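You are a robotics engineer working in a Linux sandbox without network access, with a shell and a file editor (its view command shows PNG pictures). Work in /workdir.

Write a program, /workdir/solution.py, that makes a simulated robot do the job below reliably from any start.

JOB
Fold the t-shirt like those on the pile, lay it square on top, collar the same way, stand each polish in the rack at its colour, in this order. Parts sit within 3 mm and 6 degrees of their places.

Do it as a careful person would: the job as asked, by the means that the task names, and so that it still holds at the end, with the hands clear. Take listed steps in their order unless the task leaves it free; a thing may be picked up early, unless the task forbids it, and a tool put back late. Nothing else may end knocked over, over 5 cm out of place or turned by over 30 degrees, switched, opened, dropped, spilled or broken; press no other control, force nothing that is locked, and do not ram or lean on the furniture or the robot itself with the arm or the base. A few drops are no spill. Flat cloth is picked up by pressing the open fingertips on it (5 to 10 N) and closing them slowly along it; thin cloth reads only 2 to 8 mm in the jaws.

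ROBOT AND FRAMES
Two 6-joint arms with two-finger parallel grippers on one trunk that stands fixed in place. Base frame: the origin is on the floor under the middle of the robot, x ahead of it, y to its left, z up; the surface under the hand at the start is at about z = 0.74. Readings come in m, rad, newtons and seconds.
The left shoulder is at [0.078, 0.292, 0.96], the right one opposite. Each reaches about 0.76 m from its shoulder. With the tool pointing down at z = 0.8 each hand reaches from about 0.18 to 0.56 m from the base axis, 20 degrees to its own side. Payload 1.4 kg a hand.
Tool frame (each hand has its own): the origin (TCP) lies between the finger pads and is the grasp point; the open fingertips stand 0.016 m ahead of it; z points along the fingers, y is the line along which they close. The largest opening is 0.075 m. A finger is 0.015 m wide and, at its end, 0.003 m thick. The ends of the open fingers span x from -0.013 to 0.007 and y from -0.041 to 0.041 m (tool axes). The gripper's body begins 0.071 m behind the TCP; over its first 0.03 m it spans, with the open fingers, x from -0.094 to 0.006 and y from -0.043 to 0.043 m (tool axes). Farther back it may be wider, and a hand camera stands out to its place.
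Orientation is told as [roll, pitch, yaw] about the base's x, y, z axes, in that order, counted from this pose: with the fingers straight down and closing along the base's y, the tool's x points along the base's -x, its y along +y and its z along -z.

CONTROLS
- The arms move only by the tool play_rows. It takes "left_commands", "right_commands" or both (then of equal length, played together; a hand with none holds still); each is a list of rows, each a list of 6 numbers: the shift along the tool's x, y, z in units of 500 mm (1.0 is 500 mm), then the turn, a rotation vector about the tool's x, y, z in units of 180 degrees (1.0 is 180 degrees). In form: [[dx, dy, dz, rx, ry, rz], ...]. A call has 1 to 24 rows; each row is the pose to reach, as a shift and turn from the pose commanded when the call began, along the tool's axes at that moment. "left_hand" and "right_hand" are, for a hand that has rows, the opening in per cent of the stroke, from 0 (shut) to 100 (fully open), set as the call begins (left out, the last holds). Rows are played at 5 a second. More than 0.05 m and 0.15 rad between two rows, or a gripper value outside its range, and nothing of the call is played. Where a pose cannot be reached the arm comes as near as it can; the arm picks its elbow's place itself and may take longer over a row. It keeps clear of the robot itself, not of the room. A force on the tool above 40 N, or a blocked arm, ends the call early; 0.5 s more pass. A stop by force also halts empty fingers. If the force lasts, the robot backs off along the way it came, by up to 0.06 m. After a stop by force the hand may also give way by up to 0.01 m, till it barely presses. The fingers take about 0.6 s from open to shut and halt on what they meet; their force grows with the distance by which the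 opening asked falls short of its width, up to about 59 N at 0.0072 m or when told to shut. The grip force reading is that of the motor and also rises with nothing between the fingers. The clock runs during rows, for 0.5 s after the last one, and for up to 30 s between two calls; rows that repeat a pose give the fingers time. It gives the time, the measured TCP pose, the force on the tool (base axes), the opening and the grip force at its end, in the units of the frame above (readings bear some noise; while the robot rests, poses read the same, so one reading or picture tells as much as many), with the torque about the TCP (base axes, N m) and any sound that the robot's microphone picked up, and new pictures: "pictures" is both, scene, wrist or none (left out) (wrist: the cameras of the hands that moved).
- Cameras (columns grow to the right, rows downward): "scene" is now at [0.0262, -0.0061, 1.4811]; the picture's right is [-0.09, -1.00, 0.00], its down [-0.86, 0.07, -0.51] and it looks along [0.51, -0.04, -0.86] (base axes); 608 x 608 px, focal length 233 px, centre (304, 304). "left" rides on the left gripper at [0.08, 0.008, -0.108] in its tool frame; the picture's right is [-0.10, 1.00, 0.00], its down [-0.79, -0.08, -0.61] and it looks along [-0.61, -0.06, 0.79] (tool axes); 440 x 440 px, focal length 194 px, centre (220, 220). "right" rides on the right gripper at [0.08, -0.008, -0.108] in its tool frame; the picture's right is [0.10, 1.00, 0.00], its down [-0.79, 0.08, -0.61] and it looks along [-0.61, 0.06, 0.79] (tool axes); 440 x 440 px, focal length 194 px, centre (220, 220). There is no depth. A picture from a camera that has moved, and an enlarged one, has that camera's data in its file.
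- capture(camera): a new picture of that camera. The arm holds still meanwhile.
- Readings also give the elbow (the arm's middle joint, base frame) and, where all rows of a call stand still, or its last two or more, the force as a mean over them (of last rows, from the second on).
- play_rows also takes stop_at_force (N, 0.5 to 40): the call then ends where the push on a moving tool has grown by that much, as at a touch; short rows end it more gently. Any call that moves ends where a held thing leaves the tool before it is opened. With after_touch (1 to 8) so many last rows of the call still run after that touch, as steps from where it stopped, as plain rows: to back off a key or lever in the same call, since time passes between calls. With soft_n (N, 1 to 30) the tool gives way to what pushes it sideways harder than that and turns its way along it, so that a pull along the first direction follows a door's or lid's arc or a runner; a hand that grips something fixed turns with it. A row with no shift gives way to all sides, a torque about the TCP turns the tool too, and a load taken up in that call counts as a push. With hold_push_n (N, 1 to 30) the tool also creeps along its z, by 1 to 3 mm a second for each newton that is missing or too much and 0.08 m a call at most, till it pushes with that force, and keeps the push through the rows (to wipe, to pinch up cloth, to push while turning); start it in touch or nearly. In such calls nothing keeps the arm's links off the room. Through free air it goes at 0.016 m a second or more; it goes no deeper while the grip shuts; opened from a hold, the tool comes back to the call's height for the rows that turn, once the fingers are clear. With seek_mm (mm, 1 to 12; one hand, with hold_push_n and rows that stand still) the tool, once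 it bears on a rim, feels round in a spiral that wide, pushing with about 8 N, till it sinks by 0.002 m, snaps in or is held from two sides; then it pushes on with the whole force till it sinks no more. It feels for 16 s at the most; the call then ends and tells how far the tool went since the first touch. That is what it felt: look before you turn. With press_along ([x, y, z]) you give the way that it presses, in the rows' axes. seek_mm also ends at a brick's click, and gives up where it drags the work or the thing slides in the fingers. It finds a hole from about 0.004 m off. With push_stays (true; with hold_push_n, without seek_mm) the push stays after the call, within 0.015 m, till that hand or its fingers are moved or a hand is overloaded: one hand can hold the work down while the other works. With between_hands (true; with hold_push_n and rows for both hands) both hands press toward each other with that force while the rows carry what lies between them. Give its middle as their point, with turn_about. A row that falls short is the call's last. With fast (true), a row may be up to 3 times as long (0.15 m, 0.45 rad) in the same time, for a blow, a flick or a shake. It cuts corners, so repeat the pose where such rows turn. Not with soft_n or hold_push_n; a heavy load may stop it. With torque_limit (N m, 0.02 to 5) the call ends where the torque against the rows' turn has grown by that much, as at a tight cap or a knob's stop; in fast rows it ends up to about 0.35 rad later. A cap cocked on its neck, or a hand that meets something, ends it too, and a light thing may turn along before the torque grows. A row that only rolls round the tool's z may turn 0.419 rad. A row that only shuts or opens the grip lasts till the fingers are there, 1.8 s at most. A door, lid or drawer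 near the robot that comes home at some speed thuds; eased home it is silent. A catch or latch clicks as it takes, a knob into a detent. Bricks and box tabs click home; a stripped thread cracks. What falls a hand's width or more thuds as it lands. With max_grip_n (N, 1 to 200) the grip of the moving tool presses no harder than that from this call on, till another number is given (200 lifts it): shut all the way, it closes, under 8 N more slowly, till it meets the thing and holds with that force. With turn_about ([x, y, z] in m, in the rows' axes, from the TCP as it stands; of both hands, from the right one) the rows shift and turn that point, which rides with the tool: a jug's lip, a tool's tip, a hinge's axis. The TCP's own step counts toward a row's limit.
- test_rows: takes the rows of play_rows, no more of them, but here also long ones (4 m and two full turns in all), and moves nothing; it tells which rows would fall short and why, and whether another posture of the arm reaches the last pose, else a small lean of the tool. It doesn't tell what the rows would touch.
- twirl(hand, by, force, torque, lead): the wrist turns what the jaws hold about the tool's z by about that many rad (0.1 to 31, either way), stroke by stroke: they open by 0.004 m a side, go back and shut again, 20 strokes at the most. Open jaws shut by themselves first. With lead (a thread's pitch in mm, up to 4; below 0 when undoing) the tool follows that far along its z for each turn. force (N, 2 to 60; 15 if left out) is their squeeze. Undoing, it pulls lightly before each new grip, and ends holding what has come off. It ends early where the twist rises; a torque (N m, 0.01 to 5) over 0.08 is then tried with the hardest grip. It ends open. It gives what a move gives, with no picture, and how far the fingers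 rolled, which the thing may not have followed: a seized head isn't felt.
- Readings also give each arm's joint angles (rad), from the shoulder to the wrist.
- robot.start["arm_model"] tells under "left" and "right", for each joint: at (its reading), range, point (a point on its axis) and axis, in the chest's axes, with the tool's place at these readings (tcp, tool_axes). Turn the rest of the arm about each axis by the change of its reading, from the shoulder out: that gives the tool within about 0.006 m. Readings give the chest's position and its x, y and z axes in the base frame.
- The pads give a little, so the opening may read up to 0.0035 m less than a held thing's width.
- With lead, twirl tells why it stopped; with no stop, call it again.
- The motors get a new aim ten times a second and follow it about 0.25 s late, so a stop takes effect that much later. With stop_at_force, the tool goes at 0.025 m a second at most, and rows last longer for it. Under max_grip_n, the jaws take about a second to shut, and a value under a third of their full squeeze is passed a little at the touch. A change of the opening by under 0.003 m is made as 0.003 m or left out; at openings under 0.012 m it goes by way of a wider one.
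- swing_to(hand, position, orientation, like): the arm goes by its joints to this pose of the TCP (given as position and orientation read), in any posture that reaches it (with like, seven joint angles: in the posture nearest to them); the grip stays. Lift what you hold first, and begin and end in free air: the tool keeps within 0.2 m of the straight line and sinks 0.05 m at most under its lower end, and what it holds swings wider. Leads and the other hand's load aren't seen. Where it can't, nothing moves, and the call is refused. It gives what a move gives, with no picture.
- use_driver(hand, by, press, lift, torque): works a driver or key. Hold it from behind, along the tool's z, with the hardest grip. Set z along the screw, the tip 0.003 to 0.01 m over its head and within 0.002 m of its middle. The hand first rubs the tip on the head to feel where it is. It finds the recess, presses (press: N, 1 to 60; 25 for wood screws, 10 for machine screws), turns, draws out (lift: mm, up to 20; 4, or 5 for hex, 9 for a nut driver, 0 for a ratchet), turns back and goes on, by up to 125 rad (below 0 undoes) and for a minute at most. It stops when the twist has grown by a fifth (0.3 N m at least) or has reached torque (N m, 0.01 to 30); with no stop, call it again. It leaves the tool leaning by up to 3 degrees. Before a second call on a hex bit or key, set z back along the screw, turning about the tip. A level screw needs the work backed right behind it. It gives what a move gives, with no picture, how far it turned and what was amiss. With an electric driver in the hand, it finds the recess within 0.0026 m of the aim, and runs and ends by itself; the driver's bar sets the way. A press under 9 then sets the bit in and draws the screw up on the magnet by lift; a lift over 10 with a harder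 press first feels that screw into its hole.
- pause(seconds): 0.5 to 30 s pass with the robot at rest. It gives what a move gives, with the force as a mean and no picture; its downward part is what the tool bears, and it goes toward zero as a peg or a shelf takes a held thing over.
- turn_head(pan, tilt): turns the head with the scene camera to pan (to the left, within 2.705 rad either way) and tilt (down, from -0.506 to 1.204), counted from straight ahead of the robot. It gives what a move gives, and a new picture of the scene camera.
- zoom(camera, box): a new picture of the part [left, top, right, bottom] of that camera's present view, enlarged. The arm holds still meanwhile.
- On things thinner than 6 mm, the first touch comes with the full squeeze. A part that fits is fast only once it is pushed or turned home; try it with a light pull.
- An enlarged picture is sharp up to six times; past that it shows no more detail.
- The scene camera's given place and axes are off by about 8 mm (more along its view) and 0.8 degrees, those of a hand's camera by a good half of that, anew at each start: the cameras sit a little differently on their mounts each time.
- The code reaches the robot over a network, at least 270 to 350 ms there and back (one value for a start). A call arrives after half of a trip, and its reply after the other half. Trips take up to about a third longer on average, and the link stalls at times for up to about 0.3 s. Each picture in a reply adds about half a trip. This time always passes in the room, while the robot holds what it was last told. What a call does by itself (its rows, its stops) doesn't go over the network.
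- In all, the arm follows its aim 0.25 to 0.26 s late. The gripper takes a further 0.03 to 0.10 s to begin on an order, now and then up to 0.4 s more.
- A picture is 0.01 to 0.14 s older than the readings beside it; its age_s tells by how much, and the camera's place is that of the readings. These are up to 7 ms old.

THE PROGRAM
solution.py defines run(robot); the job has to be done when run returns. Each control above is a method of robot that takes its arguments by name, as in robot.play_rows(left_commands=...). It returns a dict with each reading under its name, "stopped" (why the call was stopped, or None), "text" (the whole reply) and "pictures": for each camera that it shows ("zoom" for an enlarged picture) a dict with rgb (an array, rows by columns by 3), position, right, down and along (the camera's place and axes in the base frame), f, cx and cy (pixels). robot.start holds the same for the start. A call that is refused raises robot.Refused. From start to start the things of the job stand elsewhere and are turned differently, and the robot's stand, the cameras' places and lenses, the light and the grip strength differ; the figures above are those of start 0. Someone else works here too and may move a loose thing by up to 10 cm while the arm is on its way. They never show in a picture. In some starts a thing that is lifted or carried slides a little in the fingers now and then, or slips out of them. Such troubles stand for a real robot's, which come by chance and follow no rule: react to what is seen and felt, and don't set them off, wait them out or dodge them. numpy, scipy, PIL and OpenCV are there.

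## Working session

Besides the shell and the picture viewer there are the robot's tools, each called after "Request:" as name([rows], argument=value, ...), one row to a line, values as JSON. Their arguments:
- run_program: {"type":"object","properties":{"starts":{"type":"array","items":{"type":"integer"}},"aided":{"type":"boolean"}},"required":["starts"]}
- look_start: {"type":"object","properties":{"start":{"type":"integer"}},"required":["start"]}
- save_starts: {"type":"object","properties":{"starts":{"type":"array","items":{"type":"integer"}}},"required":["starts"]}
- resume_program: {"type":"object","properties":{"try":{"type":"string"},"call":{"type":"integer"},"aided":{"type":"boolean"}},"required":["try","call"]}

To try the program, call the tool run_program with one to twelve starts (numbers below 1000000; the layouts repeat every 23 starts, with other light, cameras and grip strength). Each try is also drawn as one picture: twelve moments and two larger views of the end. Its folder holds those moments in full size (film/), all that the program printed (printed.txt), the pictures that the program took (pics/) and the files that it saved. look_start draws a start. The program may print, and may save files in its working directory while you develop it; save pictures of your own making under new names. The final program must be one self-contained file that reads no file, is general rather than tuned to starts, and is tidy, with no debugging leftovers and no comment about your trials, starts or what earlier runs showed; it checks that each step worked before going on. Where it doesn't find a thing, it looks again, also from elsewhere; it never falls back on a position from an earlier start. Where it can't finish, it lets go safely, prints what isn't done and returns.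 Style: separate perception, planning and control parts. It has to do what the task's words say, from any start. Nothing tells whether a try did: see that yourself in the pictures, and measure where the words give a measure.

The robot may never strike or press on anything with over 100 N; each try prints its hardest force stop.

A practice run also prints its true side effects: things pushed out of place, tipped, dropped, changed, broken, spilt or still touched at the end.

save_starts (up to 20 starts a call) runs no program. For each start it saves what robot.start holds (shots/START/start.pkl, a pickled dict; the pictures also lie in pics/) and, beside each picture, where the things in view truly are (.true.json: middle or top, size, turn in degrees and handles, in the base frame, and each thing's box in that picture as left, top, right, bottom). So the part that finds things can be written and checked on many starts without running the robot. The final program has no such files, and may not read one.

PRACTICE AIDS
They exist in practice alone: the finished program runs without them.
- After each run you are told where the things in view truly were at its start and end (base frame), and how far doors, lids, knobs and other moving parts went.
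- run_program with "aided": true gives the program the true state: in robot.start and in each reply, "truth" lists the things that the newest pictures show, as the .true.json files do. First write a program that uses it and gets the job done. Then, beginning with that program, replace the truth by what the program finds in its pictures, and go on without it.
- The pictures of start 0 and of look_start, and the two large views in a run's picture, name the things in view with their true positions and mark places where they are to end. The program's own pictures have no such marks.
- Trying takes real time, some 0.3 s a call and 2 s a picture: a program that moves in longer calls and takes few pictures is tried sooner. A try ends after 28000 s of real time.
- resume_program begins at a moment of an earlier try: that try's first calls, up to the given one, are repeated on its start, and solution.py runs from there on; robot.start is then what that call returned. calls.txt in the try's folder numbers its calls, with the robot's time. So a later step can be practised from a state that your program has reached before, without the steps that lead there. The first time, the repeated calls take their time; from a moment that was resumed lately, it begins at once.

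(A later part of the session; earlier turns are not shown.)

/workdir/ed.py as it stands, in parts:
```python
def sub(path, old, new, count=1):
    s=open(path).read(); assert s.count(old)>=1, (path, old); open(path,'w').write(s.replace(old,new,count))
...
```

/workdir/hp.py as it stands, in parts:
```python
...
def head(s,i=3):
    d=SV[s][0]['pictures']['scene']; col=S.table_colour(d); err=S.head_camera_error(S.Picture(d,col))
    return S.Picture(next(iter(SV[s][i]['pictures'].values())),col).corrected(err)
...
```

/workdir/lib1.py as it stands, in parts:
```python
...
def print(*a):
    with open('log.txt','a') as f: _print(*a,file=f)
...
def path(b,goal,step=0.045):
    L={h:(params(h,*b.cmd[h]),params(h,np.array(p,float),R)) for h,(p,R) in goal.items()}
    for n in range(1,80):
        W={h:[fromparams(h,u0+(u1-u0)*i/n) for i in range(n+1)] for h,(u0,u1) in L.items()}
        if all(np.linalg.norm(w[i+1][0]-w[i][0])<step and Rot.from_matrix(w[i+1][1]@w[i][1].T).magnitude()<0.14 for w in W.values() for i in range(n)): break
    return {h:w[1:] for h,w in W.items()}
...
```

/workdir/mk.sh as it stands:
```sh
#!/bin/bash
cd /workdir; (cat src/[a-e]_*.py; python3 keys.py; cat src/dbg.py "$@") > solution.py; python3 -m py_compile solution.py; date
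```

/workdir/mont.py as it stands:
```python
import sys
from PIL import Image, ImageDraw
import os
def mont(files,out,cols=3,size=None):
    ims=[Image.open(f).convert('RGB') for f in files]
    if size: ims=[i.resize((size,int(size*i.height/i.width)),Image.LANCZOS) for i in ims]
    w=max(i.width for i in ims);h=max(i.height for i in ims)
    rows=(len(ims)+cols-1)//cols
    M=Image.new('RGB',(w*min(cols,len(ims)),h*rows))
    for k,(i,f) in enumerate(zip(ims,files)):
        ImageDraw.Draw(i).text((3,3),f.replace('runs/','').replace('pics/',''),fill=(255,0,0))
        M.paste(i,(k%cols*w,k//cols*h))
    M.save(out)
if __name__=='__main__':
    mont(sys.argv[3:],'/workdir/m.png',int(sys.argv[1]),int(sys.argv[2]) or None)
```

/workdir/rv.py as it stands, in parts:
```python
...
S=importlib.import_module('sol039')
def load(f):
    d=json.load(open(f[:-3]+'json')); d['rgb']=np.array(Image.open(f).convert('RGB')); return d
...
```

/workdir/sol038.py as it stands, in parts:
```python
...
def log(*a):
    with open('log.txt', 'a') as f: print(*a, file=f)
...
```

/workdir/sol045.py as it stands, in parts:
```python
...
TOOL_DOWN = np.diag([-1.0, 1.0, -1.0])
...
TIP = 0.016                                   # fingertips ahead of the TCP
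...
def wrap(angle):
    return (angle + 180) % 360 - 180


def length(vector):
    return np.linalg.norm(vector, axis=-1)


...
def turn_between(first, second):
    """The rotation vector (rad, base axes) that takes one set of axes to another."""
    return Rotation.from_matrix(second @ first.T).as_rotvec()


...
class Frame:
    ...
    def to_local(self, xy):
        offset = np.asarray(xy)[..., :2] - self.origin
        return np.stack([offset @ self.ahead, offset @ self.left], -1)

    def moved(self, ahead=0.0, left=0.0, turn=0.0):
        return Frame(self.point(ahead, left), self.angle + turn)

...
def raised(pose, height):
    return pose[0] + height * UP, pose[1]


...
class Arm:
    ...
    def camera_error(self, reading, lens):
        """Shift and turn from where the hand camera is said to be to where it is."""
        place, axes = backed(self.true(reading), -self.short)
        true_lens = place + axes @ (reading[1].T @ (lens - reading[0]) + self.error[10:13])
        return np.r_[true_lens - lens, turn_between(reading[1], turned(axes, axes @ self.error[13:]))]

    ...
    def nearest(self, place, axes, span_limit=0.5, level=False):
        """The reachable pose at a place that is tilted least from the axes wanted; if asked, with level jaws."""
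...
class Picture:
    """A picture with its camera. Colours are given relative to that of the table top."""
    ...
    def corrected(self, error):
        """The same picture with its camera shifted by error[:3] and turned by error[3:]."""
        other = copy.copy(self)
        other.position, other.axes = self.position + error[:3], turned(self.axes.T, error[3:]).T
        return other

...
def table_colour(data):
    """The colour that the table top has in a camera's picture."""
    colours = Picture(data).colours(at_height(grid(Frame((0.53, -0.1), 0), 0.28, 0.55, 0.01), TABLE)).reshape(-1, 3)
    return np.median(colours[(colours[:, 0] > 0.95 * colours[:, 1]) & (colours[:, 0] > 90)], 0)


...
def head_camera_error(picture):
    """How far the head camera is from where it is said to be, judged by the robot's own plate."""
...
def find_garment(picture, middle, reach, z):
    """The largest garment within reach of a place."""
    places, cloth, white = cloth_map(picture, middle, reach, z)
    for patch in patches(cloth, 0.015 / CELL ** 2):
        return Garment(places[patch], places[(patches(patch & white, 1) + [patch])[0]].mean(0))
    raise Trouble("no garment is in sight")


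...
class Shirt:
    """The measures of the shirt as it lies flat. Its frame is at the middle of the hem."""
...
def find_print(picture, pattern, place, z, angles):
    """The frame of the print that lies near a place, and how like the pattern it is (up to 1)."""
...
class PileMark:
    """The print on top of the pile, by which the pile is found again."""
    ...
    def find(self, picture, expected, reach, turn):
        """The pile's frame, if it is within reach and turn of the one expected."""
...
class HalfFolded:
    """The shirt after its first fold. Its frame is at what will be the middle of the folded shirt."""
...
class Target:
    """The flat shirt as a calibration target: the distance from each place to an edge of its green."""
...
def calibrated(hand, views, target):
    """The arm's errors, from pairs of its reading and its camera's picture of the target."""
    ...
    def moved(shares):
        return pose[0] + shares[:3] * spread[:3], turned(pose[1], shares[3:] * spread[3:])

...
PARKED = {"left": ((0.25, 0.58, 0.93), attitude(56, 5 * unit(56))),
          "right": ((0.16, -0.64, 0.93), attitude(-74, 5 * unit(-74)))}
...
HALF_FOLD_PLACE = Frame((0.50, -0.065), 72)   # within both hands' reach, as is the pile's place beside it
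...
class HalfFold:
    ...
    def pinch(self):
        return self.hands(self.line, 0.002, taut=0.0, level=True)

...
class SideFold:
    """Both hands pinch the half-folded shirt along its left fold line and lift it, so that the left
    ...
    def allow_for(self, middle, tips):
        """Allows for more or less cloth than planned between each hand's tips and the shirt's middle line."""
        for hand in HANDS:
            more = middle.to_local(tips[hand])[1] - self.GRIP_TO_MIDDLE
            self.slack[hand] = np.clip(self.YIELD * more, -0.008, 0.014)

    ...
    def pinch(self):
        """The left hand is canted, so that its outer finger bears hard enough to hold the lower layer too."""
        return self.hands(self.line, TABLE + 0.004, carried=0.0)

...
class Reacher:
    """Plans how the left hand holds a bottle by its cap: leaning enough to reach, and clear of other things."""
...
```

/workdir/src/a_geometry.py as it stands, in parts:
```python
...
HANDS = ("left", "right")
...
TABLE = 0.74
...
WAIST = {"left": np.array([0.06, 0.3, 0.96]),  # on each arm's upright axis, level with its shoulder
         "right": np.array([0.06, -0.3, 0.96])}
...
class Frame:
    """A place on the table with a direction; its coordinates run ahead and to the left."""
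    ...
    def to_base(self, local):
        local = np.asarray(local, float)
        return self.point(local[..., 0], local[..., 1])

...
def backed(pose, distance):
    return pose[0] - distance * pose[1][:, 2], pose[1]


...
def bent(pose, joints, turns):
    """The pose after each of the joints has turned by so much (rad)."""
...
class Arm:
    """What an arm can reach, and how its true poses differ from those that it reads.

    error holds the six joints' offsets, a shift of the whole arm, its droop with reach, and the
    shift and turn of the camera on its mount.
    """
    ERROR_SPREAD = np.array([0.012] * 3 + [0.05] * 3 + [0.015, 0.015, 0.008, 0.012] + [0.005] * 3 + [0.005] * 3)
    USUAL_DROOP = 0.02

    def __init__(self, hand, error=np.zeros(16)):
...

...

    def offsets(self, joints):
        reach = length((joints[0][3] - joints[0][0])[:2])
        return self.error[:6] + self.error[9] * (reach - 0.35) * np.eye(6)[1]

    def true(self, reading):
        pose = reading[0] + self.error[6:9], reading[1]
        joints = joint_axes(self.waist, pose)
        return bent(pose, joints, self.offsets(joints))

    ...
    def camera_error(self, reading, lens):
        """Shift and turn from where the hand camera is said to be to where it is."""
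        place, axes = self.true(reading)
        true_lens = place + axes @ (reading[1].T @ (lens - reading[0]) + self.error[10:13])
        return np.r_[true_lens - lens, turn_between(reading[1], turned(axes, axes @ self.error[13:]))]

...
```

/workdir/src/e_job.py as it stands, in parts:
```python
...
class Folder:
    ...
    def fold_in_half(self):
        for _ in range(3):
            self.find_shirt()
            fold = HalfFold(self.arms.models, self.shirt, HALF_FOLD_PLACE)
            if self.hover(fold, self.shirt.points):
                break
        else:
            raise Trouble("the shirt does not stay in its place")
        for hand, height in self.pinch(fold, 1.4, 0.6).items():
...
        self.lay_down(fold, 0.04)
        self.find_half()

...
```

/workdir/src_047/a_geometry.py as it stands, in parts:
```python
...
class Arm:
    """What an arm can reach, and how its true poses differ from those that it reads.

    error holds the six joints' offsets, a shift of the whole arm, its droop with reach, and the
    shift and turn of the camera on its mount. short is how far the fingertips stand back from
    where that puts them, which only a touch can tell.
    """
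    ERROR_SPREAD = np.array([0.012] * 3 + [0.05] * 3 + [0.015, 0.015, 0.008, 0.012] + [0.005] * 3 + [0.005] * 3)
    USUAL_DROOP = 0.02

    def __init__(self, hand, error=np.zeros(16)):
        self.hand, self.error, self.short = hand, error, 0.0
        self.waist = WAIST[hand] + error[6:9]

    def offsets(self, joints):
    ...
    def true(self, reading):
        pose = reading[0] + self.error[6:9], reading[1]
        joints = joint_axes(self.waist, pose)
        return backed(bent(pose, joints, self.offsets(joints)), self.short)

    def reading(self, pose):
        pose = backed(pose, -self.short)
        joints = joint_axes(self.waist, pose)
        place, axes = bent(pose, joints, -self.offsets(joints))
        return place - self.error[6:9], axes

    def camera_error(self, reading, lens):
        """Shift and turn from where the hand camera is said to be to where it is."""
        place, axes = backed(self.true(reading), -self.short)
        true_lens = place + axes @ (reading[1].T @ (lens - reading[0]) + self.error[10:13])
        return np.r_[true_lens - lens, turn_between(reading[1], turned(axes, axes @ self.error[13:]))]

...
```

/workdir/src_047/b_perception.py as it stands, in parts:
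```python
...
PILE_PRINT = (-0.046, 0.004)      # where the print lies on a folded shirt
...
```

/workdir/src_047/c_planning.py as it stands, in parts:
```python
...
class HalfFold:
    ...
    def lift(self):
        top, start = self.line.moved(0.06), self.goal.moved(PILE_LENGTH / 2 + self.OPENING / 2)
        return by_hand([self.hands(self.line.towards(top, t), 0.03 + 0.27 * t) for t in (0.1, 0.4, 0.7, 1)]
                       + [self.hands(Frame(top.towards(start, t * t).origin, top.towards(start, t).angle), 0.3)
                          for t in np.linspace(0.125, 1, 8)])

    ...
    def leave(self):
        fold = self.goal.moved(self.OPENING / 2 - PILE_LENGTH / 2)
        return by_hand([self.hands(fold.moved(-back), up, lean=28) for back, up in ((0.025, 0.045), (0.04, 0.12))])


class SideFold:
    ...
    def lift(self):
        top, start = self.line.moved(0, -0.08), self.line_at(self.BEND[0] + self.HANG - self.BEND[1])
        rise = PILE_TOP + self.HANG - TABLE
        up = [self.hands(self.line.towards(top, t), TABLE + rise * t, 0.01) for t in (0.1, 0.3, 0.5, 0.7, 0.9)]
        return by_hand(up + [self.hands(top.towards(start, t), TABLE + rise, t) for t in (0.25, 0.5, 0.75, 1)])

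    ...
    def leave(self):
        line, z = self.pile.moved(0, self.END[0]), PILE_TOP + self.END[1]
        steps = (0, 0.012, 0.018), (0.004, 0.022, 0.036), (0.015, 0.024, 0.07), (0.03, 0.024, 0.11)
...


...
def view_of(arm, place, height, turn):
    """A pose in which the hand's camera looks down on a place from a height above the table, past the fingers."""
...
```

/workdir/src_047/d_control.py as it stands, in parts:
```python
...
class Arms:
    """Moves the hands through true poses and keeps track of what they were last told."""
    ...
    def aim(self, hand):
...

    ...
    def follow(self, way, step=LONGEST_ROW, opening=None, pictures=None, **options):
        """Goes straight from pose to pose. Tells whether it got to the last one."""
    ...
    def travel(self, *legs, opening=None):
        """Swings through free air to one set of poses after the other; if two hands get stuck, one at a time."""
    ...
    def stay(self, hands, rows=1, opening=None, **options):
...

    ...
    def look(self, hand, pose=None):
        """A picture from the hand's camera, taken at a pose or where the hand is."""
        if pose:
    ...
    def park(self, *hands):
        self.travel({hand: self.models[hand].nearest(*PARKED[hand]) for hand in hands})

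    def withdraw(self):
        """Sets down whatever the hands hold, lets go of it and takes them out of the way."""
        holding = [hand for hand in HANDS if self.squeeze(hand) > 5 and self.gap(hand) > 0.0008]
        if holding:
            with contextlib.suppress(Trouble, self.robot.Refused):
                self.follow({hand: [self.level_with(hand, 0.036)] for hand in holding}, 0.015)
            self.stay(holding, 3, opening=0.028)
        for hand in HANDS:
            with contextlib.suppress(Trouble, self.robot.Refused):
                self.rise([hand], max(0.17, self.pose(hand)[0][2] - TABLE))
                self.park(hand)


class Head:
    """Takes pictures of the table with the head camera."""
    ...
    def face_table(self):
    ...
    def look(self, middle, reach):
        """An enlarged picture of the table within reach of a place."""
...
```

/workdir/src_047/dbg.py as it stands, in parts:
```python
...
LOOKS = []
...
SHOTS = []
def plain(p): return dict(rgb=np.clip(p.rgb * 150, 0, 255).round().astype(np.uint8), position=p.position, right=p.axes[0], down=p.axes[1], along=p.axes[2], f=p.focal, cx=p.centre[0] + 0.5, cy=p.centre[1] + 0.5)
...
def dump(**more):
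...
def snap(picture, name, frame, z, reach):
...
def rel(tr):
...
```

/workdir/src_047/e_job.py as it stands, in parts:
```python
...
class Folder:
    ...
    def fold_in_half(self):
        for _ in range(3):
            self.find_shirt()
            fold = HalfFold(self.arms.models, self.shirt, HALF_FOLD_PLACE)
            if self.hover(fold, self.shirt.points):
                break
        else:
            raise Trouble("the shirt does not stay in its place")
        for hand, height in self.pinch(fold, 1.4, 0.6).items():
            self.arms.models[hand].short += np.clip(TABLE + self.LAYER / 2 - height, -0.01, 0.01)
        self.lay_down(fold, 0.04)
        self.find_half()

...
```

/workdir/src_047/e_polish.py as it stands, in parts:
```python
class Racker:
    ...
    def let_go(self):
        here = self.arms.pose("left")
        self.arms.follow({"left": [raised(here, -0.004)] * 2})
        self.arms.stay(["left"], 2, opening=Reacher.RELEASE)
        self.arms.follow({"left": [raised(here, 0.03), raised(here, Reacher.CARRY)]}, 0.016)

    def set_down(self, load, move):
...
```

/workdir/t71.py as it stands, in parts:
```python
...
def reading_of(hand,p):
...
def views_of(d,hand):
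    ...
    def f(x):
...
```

```bash
cd /workdir && cp -r src src_047 && python3 - <<'E'
from ed import *
g='src/a_geometry.py'
sub(g,'''    shift and turn of the camera on its mount. short is how far the fingertips stand back from
    where that puts them, which only a touch can tell.
''','''    shift and turn of the camera on its mount.
''')
sub(g,'''        self.hand, self.error, self.short = hand, error, 0.0
        self.waist = WAIST[hand] + error[6:9]
''','''        self.hand, self.error, self.waist = hand, error, WAIST[hand] + error[6:9]

    def higher(self, height):
        """The same arm, taken to stand so much higher."""
        return Arm(self.hand, self.error + height * np.eye(16)[8])
''')
sub(g,"return backed(bent(pose, joints, self.offsets(joints)), self.short)","return bent(pose, joints, self.offsets(joints))")
sub(g,"        pose = backed(pose, -self.short)\n","")
sub(g,"place, axes = backed(self.true(reading), -self.short)","place, axes = self.true(reading)")
j='src/e_job.py'
sub(j,'''            self.arms.models[hand].short += np.clip(TABLE + self.LAYER / 2 - height, -0.01, 0.01)
''','''            log('TOUCH', hand, round(1000 * (TABLE + self.LAYER / 2 - height), 1))  #DBG
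            self.arms.models[hand] = self.arms.models[hand].higher(np.clip(TABLE + self.LAYER / 2 - height, -0.01, 0.01))
''')
E
grep -n "short" src/*.py | grep -v "^src/c_polish" ; cat t77.py | head -60
```

```text
src/c_planning.py:276:        """The next push, cut short if it is too long to be foreseen well, or None."""
src/d_control.py:134:            short = poses[last][0] - self.pose(hand)[0]
src/d_control.py:135:            log('SHORT', (1000 * short).round(1), round(1000 * lift, 1))  #DBG
src/d_control.py:136:            if short[2] < -0.008:
src/d_control.py:138:            lift = np.clip(lift + short[2] * (0.7 if short[2] < 0 else 0.2), -0.008, 0.008)
src/d_control.py:140:        if short @ onward > 0.004:
src/d_control.py:141:            self.follow({hand: [raised((poses[-1][0] + min(short @ onward, 0.015) * onward, poses[-1][1]), lift)]})
src/e_polish.py:135:        aimed shorter. If it does not go in at all, it is lifted clear and kept hold of."""
import glob,numpy as np,sys
from t30 import U
from scipy.spatial.transform import Rotation
import w1 as S
np.set_printoptions(suppress=True,linewidth=250,precision=0)
for f in sorted(glob.glob(sys.argv[1]+'/record.pkl')):
    try: r=U(open(f,'rb')).load()
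    except Exception: continue
    for h in S.HANDS:
        out=[]
        for tag,told,_,rep in r['record']:
            if h in told and S.length(told[h][0]-S.PARKED[h][0])<0.04:
                R=Rotation.from_euler('xyz',rep[h+'_orientation']).as_matrix()@S.TOOL_DOWN; t=np.array(rep[h+'_position'])+S.TIP*R[:,2]
                out.append(np.r_[1000*(t-told[h][0]),10*np.degrees(S.turn_between(told[h][1],R)),rep['clock']])
        if len(out) and abs(np.array(out)[:,:3]).max()>4.5: print(f[5:-11],h[0]); print(np.array(out)[abs(np.array(out)[:,:3]).max(1)>4.5][:3])
```

```bash
cd /workdir && head -5 runs/045_start5017/calls.txt; grep -v play_rows runs/045_start5017/calls.txt; sed -n 120,150p runs/045_start5017/calls.txt; cat runs/045_start5017/pics/159_right.json; echo; cat runs/045_start5017/pics/170_right.json; echo; grep -n "pinch\|lay_down\|gauge\|hover" runs/044_start5000/log.txt | cut -c1-120
```

```text
1 4.8 s play_rows
2 6.1 s turn_head
3 8.0 s play_rows
4 8.4 s zoom
5 13.3 s play_rows
2 6.1 s turn_head
4 8.4 s zoom
28 69.5 s zoom
30 71.8 s zoom
33 80.3 s zoom
39 90.5 s zoom
45 101.6 s zoom
48 110.8 s zoom
54 121.9 s zoom
60 132.3 s zoom
62 136.2 s zoom
65 144.5 s zoom
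78 177.9 s zoom
80 180.1 s zoom
120 288.2 s zoom
123 296.5 s zoom
175 413.9 s zoom
178 421.3 s zoom
184 432.1 s zoom
191 445.0 s zoom
197 456.2 s zoom
204 469.2 s zoom
213 488.0 s zoom
216 496.5 s zoom
222 507.9 s zoom
231 526.4 s zoom
234 533.8 s zoom
240 544.3 s zoom
249 562.8 s zoom
252 571.5 s zoom
258 582.5 s zoom
267 601.2 s zoom
270 609.8 s zoom
276 619.8 s zoom
286 640.4 s zoom
120 288.2 s zoom
121 294.1 s play_rows
122 296.1 s play_rows
123 296.5 s zoom
124 298.9 s play_rows
125 304.2 s play_rows
126 305.7 s play_rows
127 307.0 s play_rows
128 308.0 s play_rows
129 313.7 s play_rows
130 315.1 s play_rows
131 320.5 s play_rows
132 326.5 s play_rows
133 328.6 s play_rows
134 334.2 s play_rows
135 336.4 s play_rows
136 339.1 s play_rows
137 340.1 s play_rows
138 345.2 s play_rows
139 346.6 s play_rows
140 347.8 s play_rows
141 349.9 s play_rows
142 351.9 s play_rows
143 353.2 s play_rows
144 354.2 s play_rows
145 355.7 s play_rows
146 357.8 s play_rows
147 360.4 s play_rows
148 361.5 s play_rows
149 367.7 s play_rows
150 369.1 s play_rows
{"position": [0.348, -0.2331, 0.8343], "right": [-0.9784, 0.1843, -0.0933], "down": [0.0187, 0.529, 0.8484], "along": [0.2058, 0.8284, -0.521], "f": 193.6, "cx": 220.0, "cy": 220.0, "age_s": 0.028}
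{"position": [0.4006, -0.3853, 1.0716], "right": [-0.9987, -0.0457, -0.0246], "down": [-0.052, 0.8864, 0.4599], "along": [0.0008, 0.4605, -0.8876], "f": 193.6, "cx": 220.0, "cy": 220.0, "age_s": 0.035}
90: 118.2 pinch:1542 l7 p [0.509 0.008 0.74 ] err [ 21 -15  31] rot [-3 -4  0] F [0 0 7] gap 49.7 0 
91: 118.2 pinch:1542 r7 p [ 0.509 -0.288  0.741] err [18  3 23] rot [ 2 -4  0] F [ 0 -1  6] gap 50.0 0 
93: 122.8 pinch:1545 l1 p [0.506 0.008 0.739] err [ 18 -15  31] rot [-3 -4  0] F [0 0 7] gap 4.6 8 
94: 122.8 pinch:1545 r1 p [ 0.507 -0.288  0.741] err [16  4 23] rot [ 2 -3  0] F [1 0 8] gap 4.3 10 
95: 124.4 pinch:1546 l1 p [0.506 0.008 0.739] err [ 18 -15  31] rot [-3 -4  0] F [1 0 8] gap 4.6 8 
96: 124.4 pinch:1546 r1 p [ 0.507 -0.287  0.741] err [15  4 23] rot [ 2 -3  0] F [0 1 7] gap 3.5 55 
97: 125.7 pinch:1547 l2 p [0.506 0.008 0.739] err [ 18 -15  31] rot [-3 -4  0] F [-1 -1  7] gap 4.6 8 
98: 125.7 pinch:1547 r2 p [ 0.507 -0.287  0.741] err [15  4 23] rot [ 2 -3  0] F [0 0 8] gap 3.5 55 
100: 131.6 lay_down:1559 l24 p [0.438 0.067 1.037] err [ 2 -1 -3] rot [ 0  0 -1] F [11 -7  7] gap 4.6 7 
101: 131.6 lay_down:1559 r24 p [ 0.672 -0.105  1.038] err [-5  1 -2] rot [1 1 0] F [-9 -2 -4] gap 3.2 55 
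102: 133.4 lay_down:1559 l4 p [0.409 0.119 1.038] err [ 4 -1 -2] rot [ 0 -1  0] F [ 2 -2  0] gap 4.6 7 
103: 133.4 lay_down:1559 r4 p [0.683 0.03  1.033] err [-4  1 -7] rot [0 2 0] F [-11  -5  -2] gap 3.2 55 
104: 134.9 lay_down:1559 l3 p [0.409 0.119 1.038] err [ 4 -2 -2] rot [ 0 -1  0] F [ 2 -1  1] gap 4.6 7 
105: 134.9 lay_down:1559 r3 p [0.683 0.03  1.034] err [-4  2 -6] rot [0 2 0] F [-3  0 -1] gap 3.2 55 
107: 139.2 lay_down:1563 l17 p [ 0.331 -0.112  0.757] err [ 2 -1  4] rot [0 0 0] F [ 3 -3  0] gap 4.6 8 
108: 139.2 lay_down:1563 r17 p [ 0.612 -0.2    0.757] err [1 3 5] rot [0 0 0] F [-8  1  1] gap 3.2 55 
109: 141.1 lay_down:1564 l2 p [ 0.331 -0.111  0.756] err [2 0 4] rot [0 0 0] F [0 0 0] gap 27.5 0 
110: 141.1 lay_down:1564 r2 p [ 0.613 -0.2    0.757] err [1 3 5] rot [0 0 0] F [-1  0  1] gap 28.4 0 
111: 143.0 lay_down:1565 l5 p [ 0.317 -0.148  0.855] err [ 1  1 -5] rot [0 0 0] F [-4  8 -2] gap 27.5 0 
112: 143.0 lay_down:1565 r5 p [ 0.598 -0.239  0.855] err [-1  2 -5] rot [0 1 0] F [ 0  1 -1] gap 28.4 0 
228: 286.6 pinch:1542 l7 p [0.428 0.046 0.743] err [ 20 -13  23] rot [-3 -4  0] F [ 2 -2  8] gap 71.6 0 
229: 286.6 pinch:1542 r7 p [ 0.365 -0.126  0.746] err [20 12 17] rot [ 3 -4  0] F [1 0 9] gap 72.1 0 
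231: 292.1 pinch:1545 l1 p [0.423 0.048 0.742] err [ 14 -11  21] rot [-2 -3  0] F [-2  1  7] gap 7.8 9 
232: 292.1 pinch:1545 r1 p [ 0.364 -0.124  0.746] err [18 13 17] rot [ 3 -4  0] F [0 0 9] gap 13.0 5 
233: 293.6 pinch:1546 l1 p [0.423 0.048 0.742] err [ 14 -11  21] rot [-2 -3  0] F [-1  1  8] gap 7.8 10 
234: 293.6 pinch:1546 r1 p [ 0.364 -0.124  0.746] err [18 13 17] rot [ 3 -4  0] F [0 0 9] gap 7.8 22 
235: 294.9 pinch:1547 l2 p [0.423 0.048 0.742] err [ 14 -11  21] rot [-2 -3  0] F [-2  1  8] gap 7.8 10 
236: 294.9 pinch:1547 r2 p [ 0.364 -0.124  0.746] err [18 13 17] rot [ 3 -4  0] F [1 0 9] gap 7.8 22 
238: 296.0 gauge_grips:1657 r1 p [ 0.364 -0.124  0.746] err [18 13 17] rot [ 3 -4  0] F [ 0  0 10] gap 7.8 23 
242: 301.9 lay_down:1559 l24 p [ 0.347 -0.205  1.163] err [-3 -1 -7] rot [ 1  1 -1] F [-5  7 -8] gap 7.6 8 
243: 301.9 lay_down:1559 r24 p [ 0.335 -0.39   1.159] err [-1  8 -1] rot [2 0 1] F [2 3 4] gap 7.3 19 
244: 303.2 lay_down:1559 l2 p [ 0.317 -0.251  1.162] err [-3 -1 -8] rot [ 1  1 -1] F [ 2 -4  3] gap 7.6 8 
245: 303.2 lay_down:1559 r2 p [ 0.315 -0.435  1.158] err [-2  9 -3] rot [2 0 1] F [ 0 -2  6] gap 7.3 19 
246: 304.7 lay_down:1559 l3 p [ 0.317 -0.251  1.162] err [-3 -1 -8] rot [ 1  1 -1] F [-1  0 -1] gap 7.6 8 
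247: 304.7 lay_down:1559 r3 p [ 0.314 -0.436  1.158] err [-2  9 -3] rot [2 0 1] F [0 1 2] gap 7.3 19 
251: 310.6 lay_down:1563 l22 p [ 0.31  -0.255  0.802] err [ 1 -6  5] rot [-1  0  0] F [-5 14  0] gap 7.6 8 
252: 310.6 lay_down:1563 r22 p [ 0.307 -0.441  0.799] err [3 2 2] rot [ 0 -1  0] F [ 4 -1  0] gap 7.3 19 
253: 317.1 lay_down:1564 l2 p [ 0.31  -0.256  0.802] err [ 2 -7  5] rot [-2  0 -1] F [ 0 -2  0] gap 27.5 0 
254: 317.1 lay_down:1564 r2 p [ 0.305 -0.442  0.797] err [1 2 0] rot [ 0 -1  0] F [1 0 1] gap 28.4 0 
255: 319.2 lay_down:1565 l6 p [ 0.285 -0.218  0.904] err [-1  0 -3] rot [0 0 0] F [-1  1 -2] gap 27.5 0 
256: 319.2 lay_down:1565 r6 p [ 0.281 -0.412  0.905] err [-2  0 -2] rot [0 0 0] F [ 0 -1 -2] gap 28.4 0 
```

```bash
cd /workdir && python3 - <<'E'
from ed import *
d='src/d_control.py'
sub(d,'''        self.travel({hand: self.models[hand].nearest(*PARKED[hand]) for hand in hands})
''','''        self.travel({hand: self.models[hand].nearest(*PARKED[hand]) for hand in hands})
        for hand in hands:
            self.anchor(hand)

    def anchor(self, hand):
        """Rows count from the robot's last aim. If the hand rests clearly off this, the aim is given anew in full."""
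        reading, told = self.reading(hand), self.told[hand]
        if length(reading[0] - told[0]) > 0.005 or length(turn_between(reading[1], told[1])) > 0.022:
            log('ANCHOR', hand, (1000 * (reading[0] - told[0])).round(1), np.degrees(turn_between(told[1], reading[1])).round(1))  #DBG
            with contextlib.suppress(self.robot.Refused):
                self.reply = self.robot.swing_to(
                    hand=hand, position=backed(told, TIP)[0].tolist(), like=list(self.reply[hand + "_joint angles"]),
                    orientation=Rotation.from_matrix(told[1] @ TOOL_DOWN).as_euler("xyz").tolist())
''')
p='src/e_polish.py'
sub(p,'''        self.arms.follow({"left": [raised(here, 0.03), raised(here, Reacher.CARRY)]}, 0.016)
''','''        clear = self.reacher.arm.nearest(*raised(here, Reacher.CARRY), Reacher.SPAN)
        self.arms.follow({"left": [raised(here, 0.03), clear]}, 0.016)
''')
E
cat > t80.py <<'E'
# reconstruct the state of a final run at the end of the side fold's lay
import sys,glob,os,numpy as np,pickle
import sol045 as S
from rv import load
from t71 import views_of, reading_of
d='runs/'+sys.argv[1]
P=sorted(glob.glob(d+'/pics/*.png')); names=[os.path.basename(f)[4:-4] for f in P]
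sc=load([f for f in P if f.endswith('scene.png')][1]); col=S.table_colour(sc); err=S.head_camera_error(S.Picture(sc,col))
H=lambda f:S.Picture(load(f),col).corrected(err)
z0=H([f for f in P if f.endswith('zoom.png')][0])
sh=S.Shirt(z0,S.find_garment(z0,(0.5,-0.14),(0.36,0.4),S.CLOTH_TOP)); T=S.Target(z0,sh)
models={h:S.calibrated(h,views_of(d,h),T)[0] for h in S.HANDS}
R=[i for i,n in enumerate(names) if n=='right'][6:]
g=[i for i in R if names[i-1]=='zoom' and names[i-2]=='zoom'][-1]
rc=S.table_colour(load([f for f in P if f.endswith('right.png')][1]))
def W(f):
    p=S.Picture(load(f),rc); return p.corrected(models['right'].camera_error(reading_of('right',p),p.position))
pile=S.PileMark(sh.pattern,S.PILE_TOP-0.003,S.PILE_PRINT).find(W(P[g-3]),S.PILE_STAGE,0.07,36)
hp=H(P[g-2]); half=S.HalfFolded(hp,S.find_garment(hp,S.HALF_FOLD_PLACE.origin,(0.36,0.3),S.HalfFolded.TOP),sh)
fold=S.SideFold(models,half,pile)
pic=W(P[g]); drawn=half.emblem.moved(0,fold.OPENING/2)
em,lk=S.find_print(pic,sh.pattern,drawn.origin,S.HalfFolded.TOP,drawn.angle+np.arange(-12,13,4))
tips={'left':fold.pinch()['left'][0],'right':models['right'].true(reading_of('right',S.Picture(load(P[g]))))[0]}
fold.allow_for(em.moved(0,-sh.emblem[1]),tips)
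print(P[g],lk,fold.grips,fold.slack,pile.row,half.frame.row,drawn.to_local(em.origin),S.wrap(em.angle-drawn.angle), half.frame.to_local(tips['right']))
open('state.txt','w').write('STATE='+repr(dict(err={h:models[h].error.round(5).tolist() for h in S.HANDS},pile=pile.row.tolist(),half=half.frame.row.tolist(),grips={h:float(v) for h,v in fold.grips.items()},slack={h:float(v) for h,v in fold.slack.items()},rc=rc.tolist()))+'\n')
E
python3 t80.py 045_start5017; cat state.txt; for s in 5009 5011 5019 5013 5008 5014; do python3 t80.py 045_start$s; done; python3 t80.py 045_start5017 >/dev/null; python3 mont.py 3 520 runs/045_start5017/pics/{150_zoom,154_zoom,159_right,170_right,147_right}.png
```

```text
runs/045_start5017/pics/159_right.png 0.9339348673820496 {'left': np.float64(0.08), 'right': -0.1} {'left': np.float64(0.0005224715067504076), 'right': np.float64(-0.004627795270641386)} [ 0.4036 -0.3442 77.4134] [ 0.5048 -0.058  74.3045] [ 0.0082 -0.0054] -0.8033925599818872 [-0.0988  0.1079]
STATE={'err': {'left': [-0.00586, -0.00494, -0.00112, -0.00932, -0.01254, -0.01296, 0.00464, 0.0052, -0.0053, 0.01868, -0.00256, 0.00126, 0.00075, -0.00137, -0.00278, -0.00061], 'right': [-0.00581, -0.0045, -0.00405, 0.05199, 0.01846, 0.03069, 0.00729, -0.00217, -0.00325, 0.01821, 0.00375, 0.00022, -0.00272, -0.0006, -0.00116, 0.00015]}, 'pile': [0.4035732978936914, -0.344200442769366, 77.4133991238146], 'half': [0.5048044747894352, -0.05799110349411088, 74.30446885667335], 'grips': {'left': 0.08, 'right': -0.1}, 'slack': {'left': 0.0005224715067504076, 'right': -0.004627795270641386}, 'rc': [215.884765625, 186.05517578125, 143.68603515625]}
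runs/045_start5009/pics/159_right.png 0.9278117418289185 {'left': np.float64(0.0763234718872561), 'right': -0.1} {'left': np.float64(-0.00013098546419984536), 'right': np.float64(-0.003118658169520311)} [ 0.4099 -0.3434 79.8649] [ 0.5021 -0.062  73.5669] [ 0.0133 -0.0051] -4.115155152942293 [-0.1002  0.1108]
runs/045_start5011/pics/148_right.png 0.8811821937561035 {'left': np.float64(0.08), 'right': -0.1} {'left': np.float64(-0.00047030574150078993), 'right': np.float64(-0.005496436669079538)} [ 0.4106 -0.3452 78.5929] [ 0.5053 -0.0546 72.9542] [ 0.0093 -0.0023] -4.9986139728205785 [-0.0991  0.1099]
runs/045_start5019/pics/161_right.png 0.9626290798187256 {'left': np.float64(0.08), 'right': -0.1} {'left': np.float64(-0.003953361416900566), 'right': np.float64(-0.0009666076881573198)} [ 0.4023 -0.346  80.6809] [ 0.5099 -0.0506 71.6072] [ 0.0095 -0.0055] -0.9214484901515902 [-0.1002  0.1092]
runs/045_start5013/pics/142_right.png 0.9587422013282776 {'left': np.float64(0.067), 'right': -0.1} {'left': np.float64(3.222888420772174e-05), 'right': np.float64(0.0006619068884861995)} [ 0.4006 -0.3435 78.8787] [ 0.5048 -0.0526 72.6313] [ 0.0049 -0.0088] -1.446083439683207 [-0.0982  0.11  ]
runs/045_start5008/pics/160_right.png 0.9127157926559448 {'left': np.float64(0.08), 'right': -0.1} {'left': np.float64(0.0022762808186440773), 'right': np.float64(-0.002357240489619447)} [ 0.3988 -0.3465 82.5264] [ 0.5042 -0.0597 73.1845] [ 0.0121 -0.0083] -2.0221209725604865 [-0.0993  0.108 ]
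runs/045_start5014/pics/176_right.png 0.8879854679107666 {'left': np.float64(0.08), 'right': -0.1} {'left': np.float64(0.001066568484104896), 'right': np.float64(-0.0079020246717739)} [ 0.3942 -0.3459 82.2214] [ 0.5023 -0.0635 73.7274] [0.004  0.0001] -6.360845880571389 [-0.0997  0.1107]
```

View /workdir/m.png

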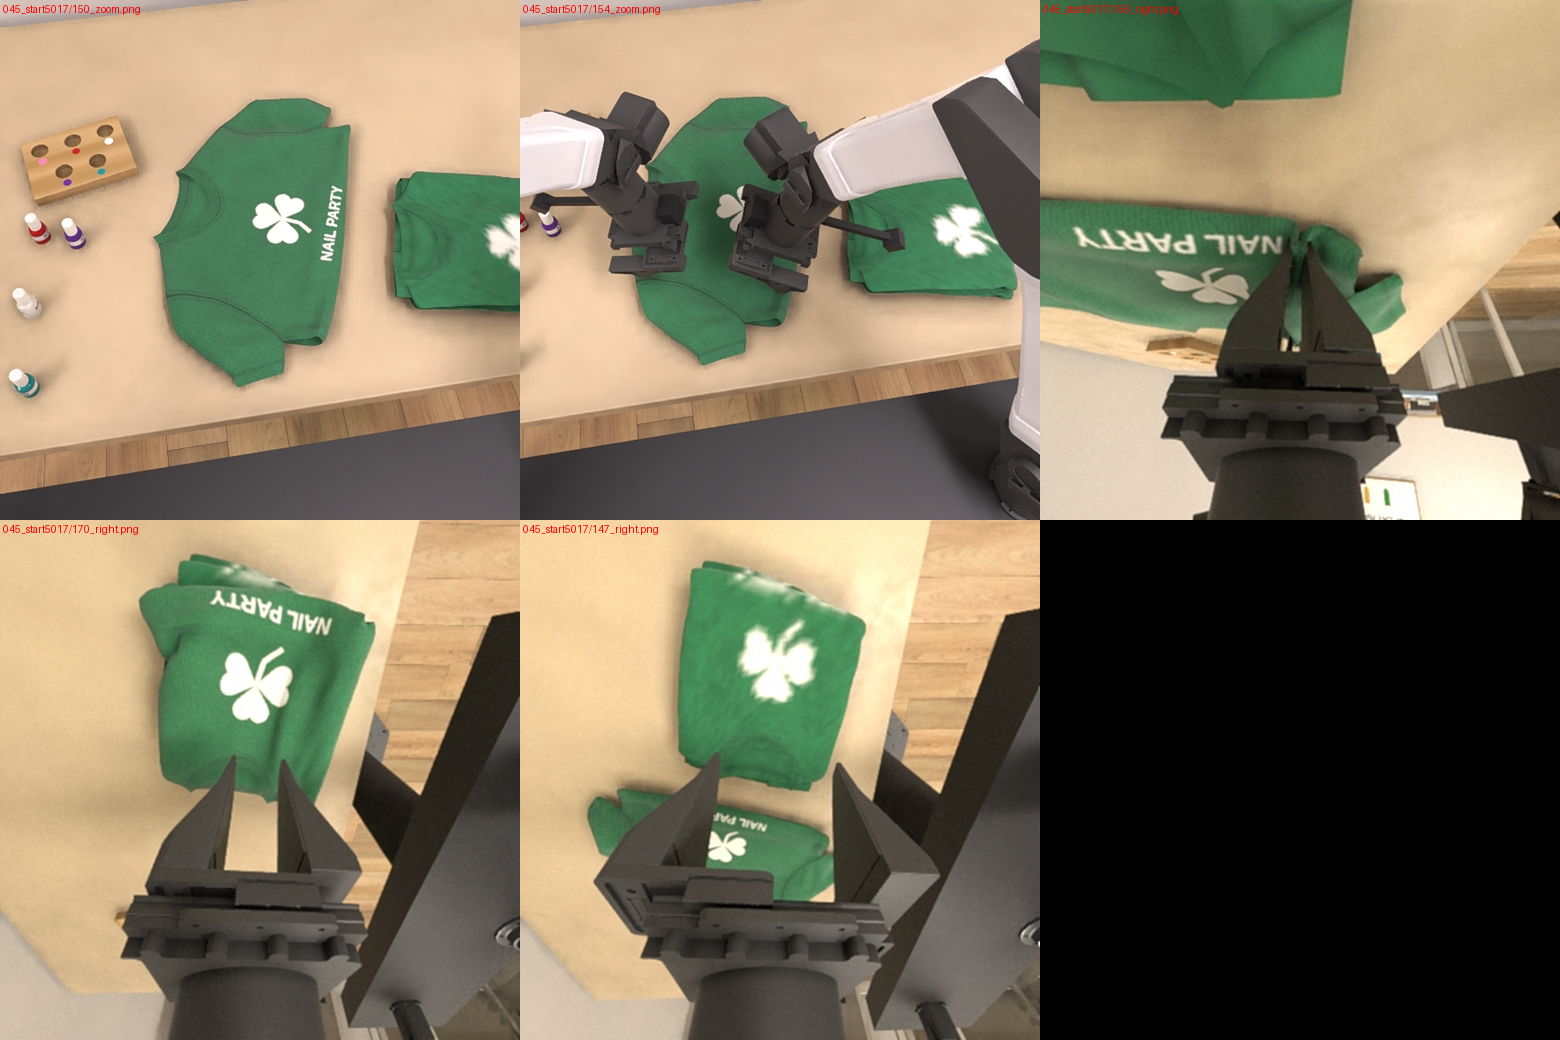

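```bash
cd /workdir && cat state.txt > x15.py && cat >> x15.py <<'E'
def run(robot):
    arms = Arms(robot); head = Head(robot); head.face_table()
    arms.models = {h: Arm(h, np.array(STATE['err'][h])) for h in HANDS}; arms.colours = {h: np.array(STATE['rc']) for h in HANDS}
    pile = Frame(STATE['pile'], STATE['pile'][2])
    half = type('H', (), dict(frame=Frame(STATE['half'], STATE['half'][2]), end_at=lambda l: 0.1))
    fold = SideFold(arms.models, half, pile); fold.grips, fold.slack = STATE['grips'], STATE['slack']
    for h in HANDS:
        end = arms.models[h].reading(fold.lay()[h][-1]); log('OFF', h, (1000 * (arms.reading(h)[0] - end[0])).round(1)); arms.told[h] = end
    def shot(name):
        p = head.look(pile.origin, 0.22); snap(p, name, pile, 0.795, 0.2); log(name, rel(LOOKS[-1][4]))
        SHOTS.append(dict(tag=name, picture=plain(p), pile=pile.row))
    def back():
        way = fold.lay(); hang = fold.lift()
        arms.follow({h: way[h][-2::-1] + [hang[h][-1]] for h in HANDS}, 0.04); arms.stay(HANDS, 3)
    def lay(name, step=0.03, stops=False):
        way = fold.lay()
        if stops:
            for i, (a, b) in enumerate(((0, 2), (2, 4), (4, 7), (7, 10))):
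                arms.follow({h: way[h][a:b] for h in HANDS}, step); shot(f'{name}_{i}')
            way = {h: way[h][10:] for h in HANDS}
        arms.follow(way, step); shot(name)
    try:
        shot('l0'); arms.stay(HANDS, pictures='wrist')
        back(); shot('h1'); lay('l1')
        back(); lay('l2', stops=True)
        back(); fold.SKEW = 7; lay('l3')
        back(); fold.SKEW = 0; lay('l4')
        fold.SKEW = 3; back(); fold.slack = dict(left=0.0, right=0.004); lay('l5')
        back(); fold.slack = STATE['slack']; lay('l6')
        arms.stay(HANDS, 2, opening=0.028); arms.follow(fold.leave(), 0.03); arms.park('left')
        p = arms.look('right', view_of(arms.models['right'], pile.to_base(PILE_PRINT), 0.33, 100)); snap(p, 'z_laid', pile, 0.795, 0.2)
        arms.park('right'); shot('z_end')
    except BaseException: log(traceback.format_exc())
    dump()
E
./mk.sh x15.py
```

```text
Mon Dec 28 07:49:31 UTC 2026
```

Request:
resume_program(try="045_start5017", call=131, aided=true)

```text
start 5017: the program ran to its end; ended at 430 s after 45 calls; force stops 0; side effects: tee pile was pushed out of place; picture: runs/048_start5017/film.png
truly, at the start (base frame, m): green t-shirt middle [0.524, -0.19, 0.742], its own corners (two of the hem, then the upper outer ends) [[0.264, -0.008, 0.742], [0.264, -0.372, 0.743], [0.651, -0.465, 0.743], [0.651, 0.084, 0.743]], the middle of its top edge [0.748, -0.19, 0.742], 100% lying open; party rack middle [0.646, 0.189, 0.75], turned -76.0 degrees; party polish middle [0.464, 0.069, 0.766], turned 118.0 degrees; party polish middle [0.522, 0.242, 0.766], turned 92.0 degrees; party polish middle [0.411, 0.251, 0.766], turned 106.0 degrees; party polish middle [0.507, 0.193, 0.766], turned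 -79.0 degrees; party polish middle [0.322, 0.104, 0.766], turned -50.0 degrees
truly, at the end (base frame, m): green t-shirt middle [0.403, -0.341, 0.794], its own corners (two of the hem, then the upper outer ends) [[0.38, -0.246, 0.786], [0.456, -0.246, 0.783], [0.356, -0.328, 0.783], [0.434, -0.293, 0.794]], the middle of its top edge [0.436, -0.221, 0.781], 28% lying open; party rack middle [0.646, 0.189, 0.75], turned -76.0 degrees; party polish middle [0.444, 0.35, 0.766], turned 154.0 degrees; party polish middle [0.522, 0.242, 0.766], turned 92.0 degrees; party polish middle [0.411, 0.251, 0.766], turned 106.0 degrees; party polish middle [0.507, 0.193, 0.766], turned -79.0 degrees; party polish middle [0.305, 0.249, 0.766], turned -35.0 degrees; folded green t-shirt middle [0.406, -0.347, 0.771], turned -13.0 degrees; folded green t-shirt middle [0.413, -0.352, 0.75], turned -17.0 degrees
```

```bash
cd /workdir; grep -v " [lr][0-9]* p \[" runs/048_start5017/log.txt | grep -v "truth" | cut -c1-250; R=runs/048_start5017; python3 mont.py 5 400 $R/{l0,h1,l1,l2_0,l2_1,l2_2,l2_3,l2,l3,l4,l5,l6,z_laid,z_end}.png
```

```text
GRIP 0.1 {'left': np.float64(0.08), 'right': -0.1}
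OFF left [ 0.4 -5.9  8.4]
OFF right [4.2 1.9 1.2]
l0 {'c': [8, 7, 14], 'corners': [[-104, 87, 30], [-71, -117, 20], [120, 104, 35], [125, -92, 7]], 'neck': [133, 4, 2], 'top': 49, 'open': 0.27}
h1 {'c': [-1, 78, 268], 'corners': [[-101, 94, 350], [-95, 15, 145], [118, 104, 361], [133, 64, 227]], 'neck': [120, 79, 283], 'top': 398, 'open': 0.08}
l1 {'c': [8, 7, 14], 'corners': [[-108, 83, 28], [-62, -119, 23], [120, 104, 35], [125, -89, 13]], 'neck': [132, 5, 2], 'top': 49, 'open': 0.26}
l2_0 {'c': [5, -10, 181], 'corners': [[-96, 1, 257], [-78, -75, 53], [121, 18, 278], [143, -14, 144]], 'neck': [127, -2, 200], 'top': 311, 'open': 0.09}
l2_1 {'c': [8, -88, 100], 'corners': [[-103, -117, 183], [-8, 54, 6], [114, -124, 164], [149, -102, 53]], 'neck': [132, -101, 109], 'top': 220, 'open': 0.16}
l2_2 {'c': [8, -63, 63], 'corners': [[-93, -35, 110], [-79, -133, 22], [123, -22, 136], [148, -99, 7]], 'neck': [129, -62, 51], 'top': 165, 'open': 0.18}
l2_3 {'c': [8, -35, 39], 'corners': [[-95, 23, 57], [-72, -131, 13], [123, 32, 99], [148, -96, -1]], 'neck': [133, -45, 27], 'top': 119, 'open': 0.21}
l2 {'c': [7, 6, 14], 'corners': [[-106, 85, 30], [-71, -121, 14], [119, 102, 38], [126, -92, 10]], 'neck': [132, 3, 3], 'top': 49, 'open': 0.27}
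l3 {'c': [7, 3, 13], 'corners': [[-106, 83, 31], [-75, -121, 14], [120, 104, 35], [122, -98, 6]], 'neck': [132, 4, 3], 'top': 50, 'open': 0.27}
l4 {'c': [6, 6, 14], 'corners': [[-107, 84, 31], [-83, -111, 24], [116, -103, 4], [120, 104, 38]], 'neck': [131, 2, 3], 'top': 50, 'open': 0.27}
l5 {'c': [1, 7, 13], 'corners': [[-107, 92, 31], [-93, -116, 26], [116, -94, 9], [119, 103, 38]], 'neck': [128, 2, 3], 'top': 50, 'open': 0.27}
l6 {'c': [5, 4, 14], 'corners': [[-105, 83, 31], [-83, -115, 24], [119, 103, 39], [126, -93, 8]], 'neck': [133, 3, 4], 'top': 50, 'open': 0.27}
z_end {'c': [5, 4, 12], 'corners': [[-103, 94, 26], [-82, -116, 21], [116, 118, 15], [125, -94, 10]], 'neck': [130, -1, -1], 'top': 44, 'open': 0.28}
```

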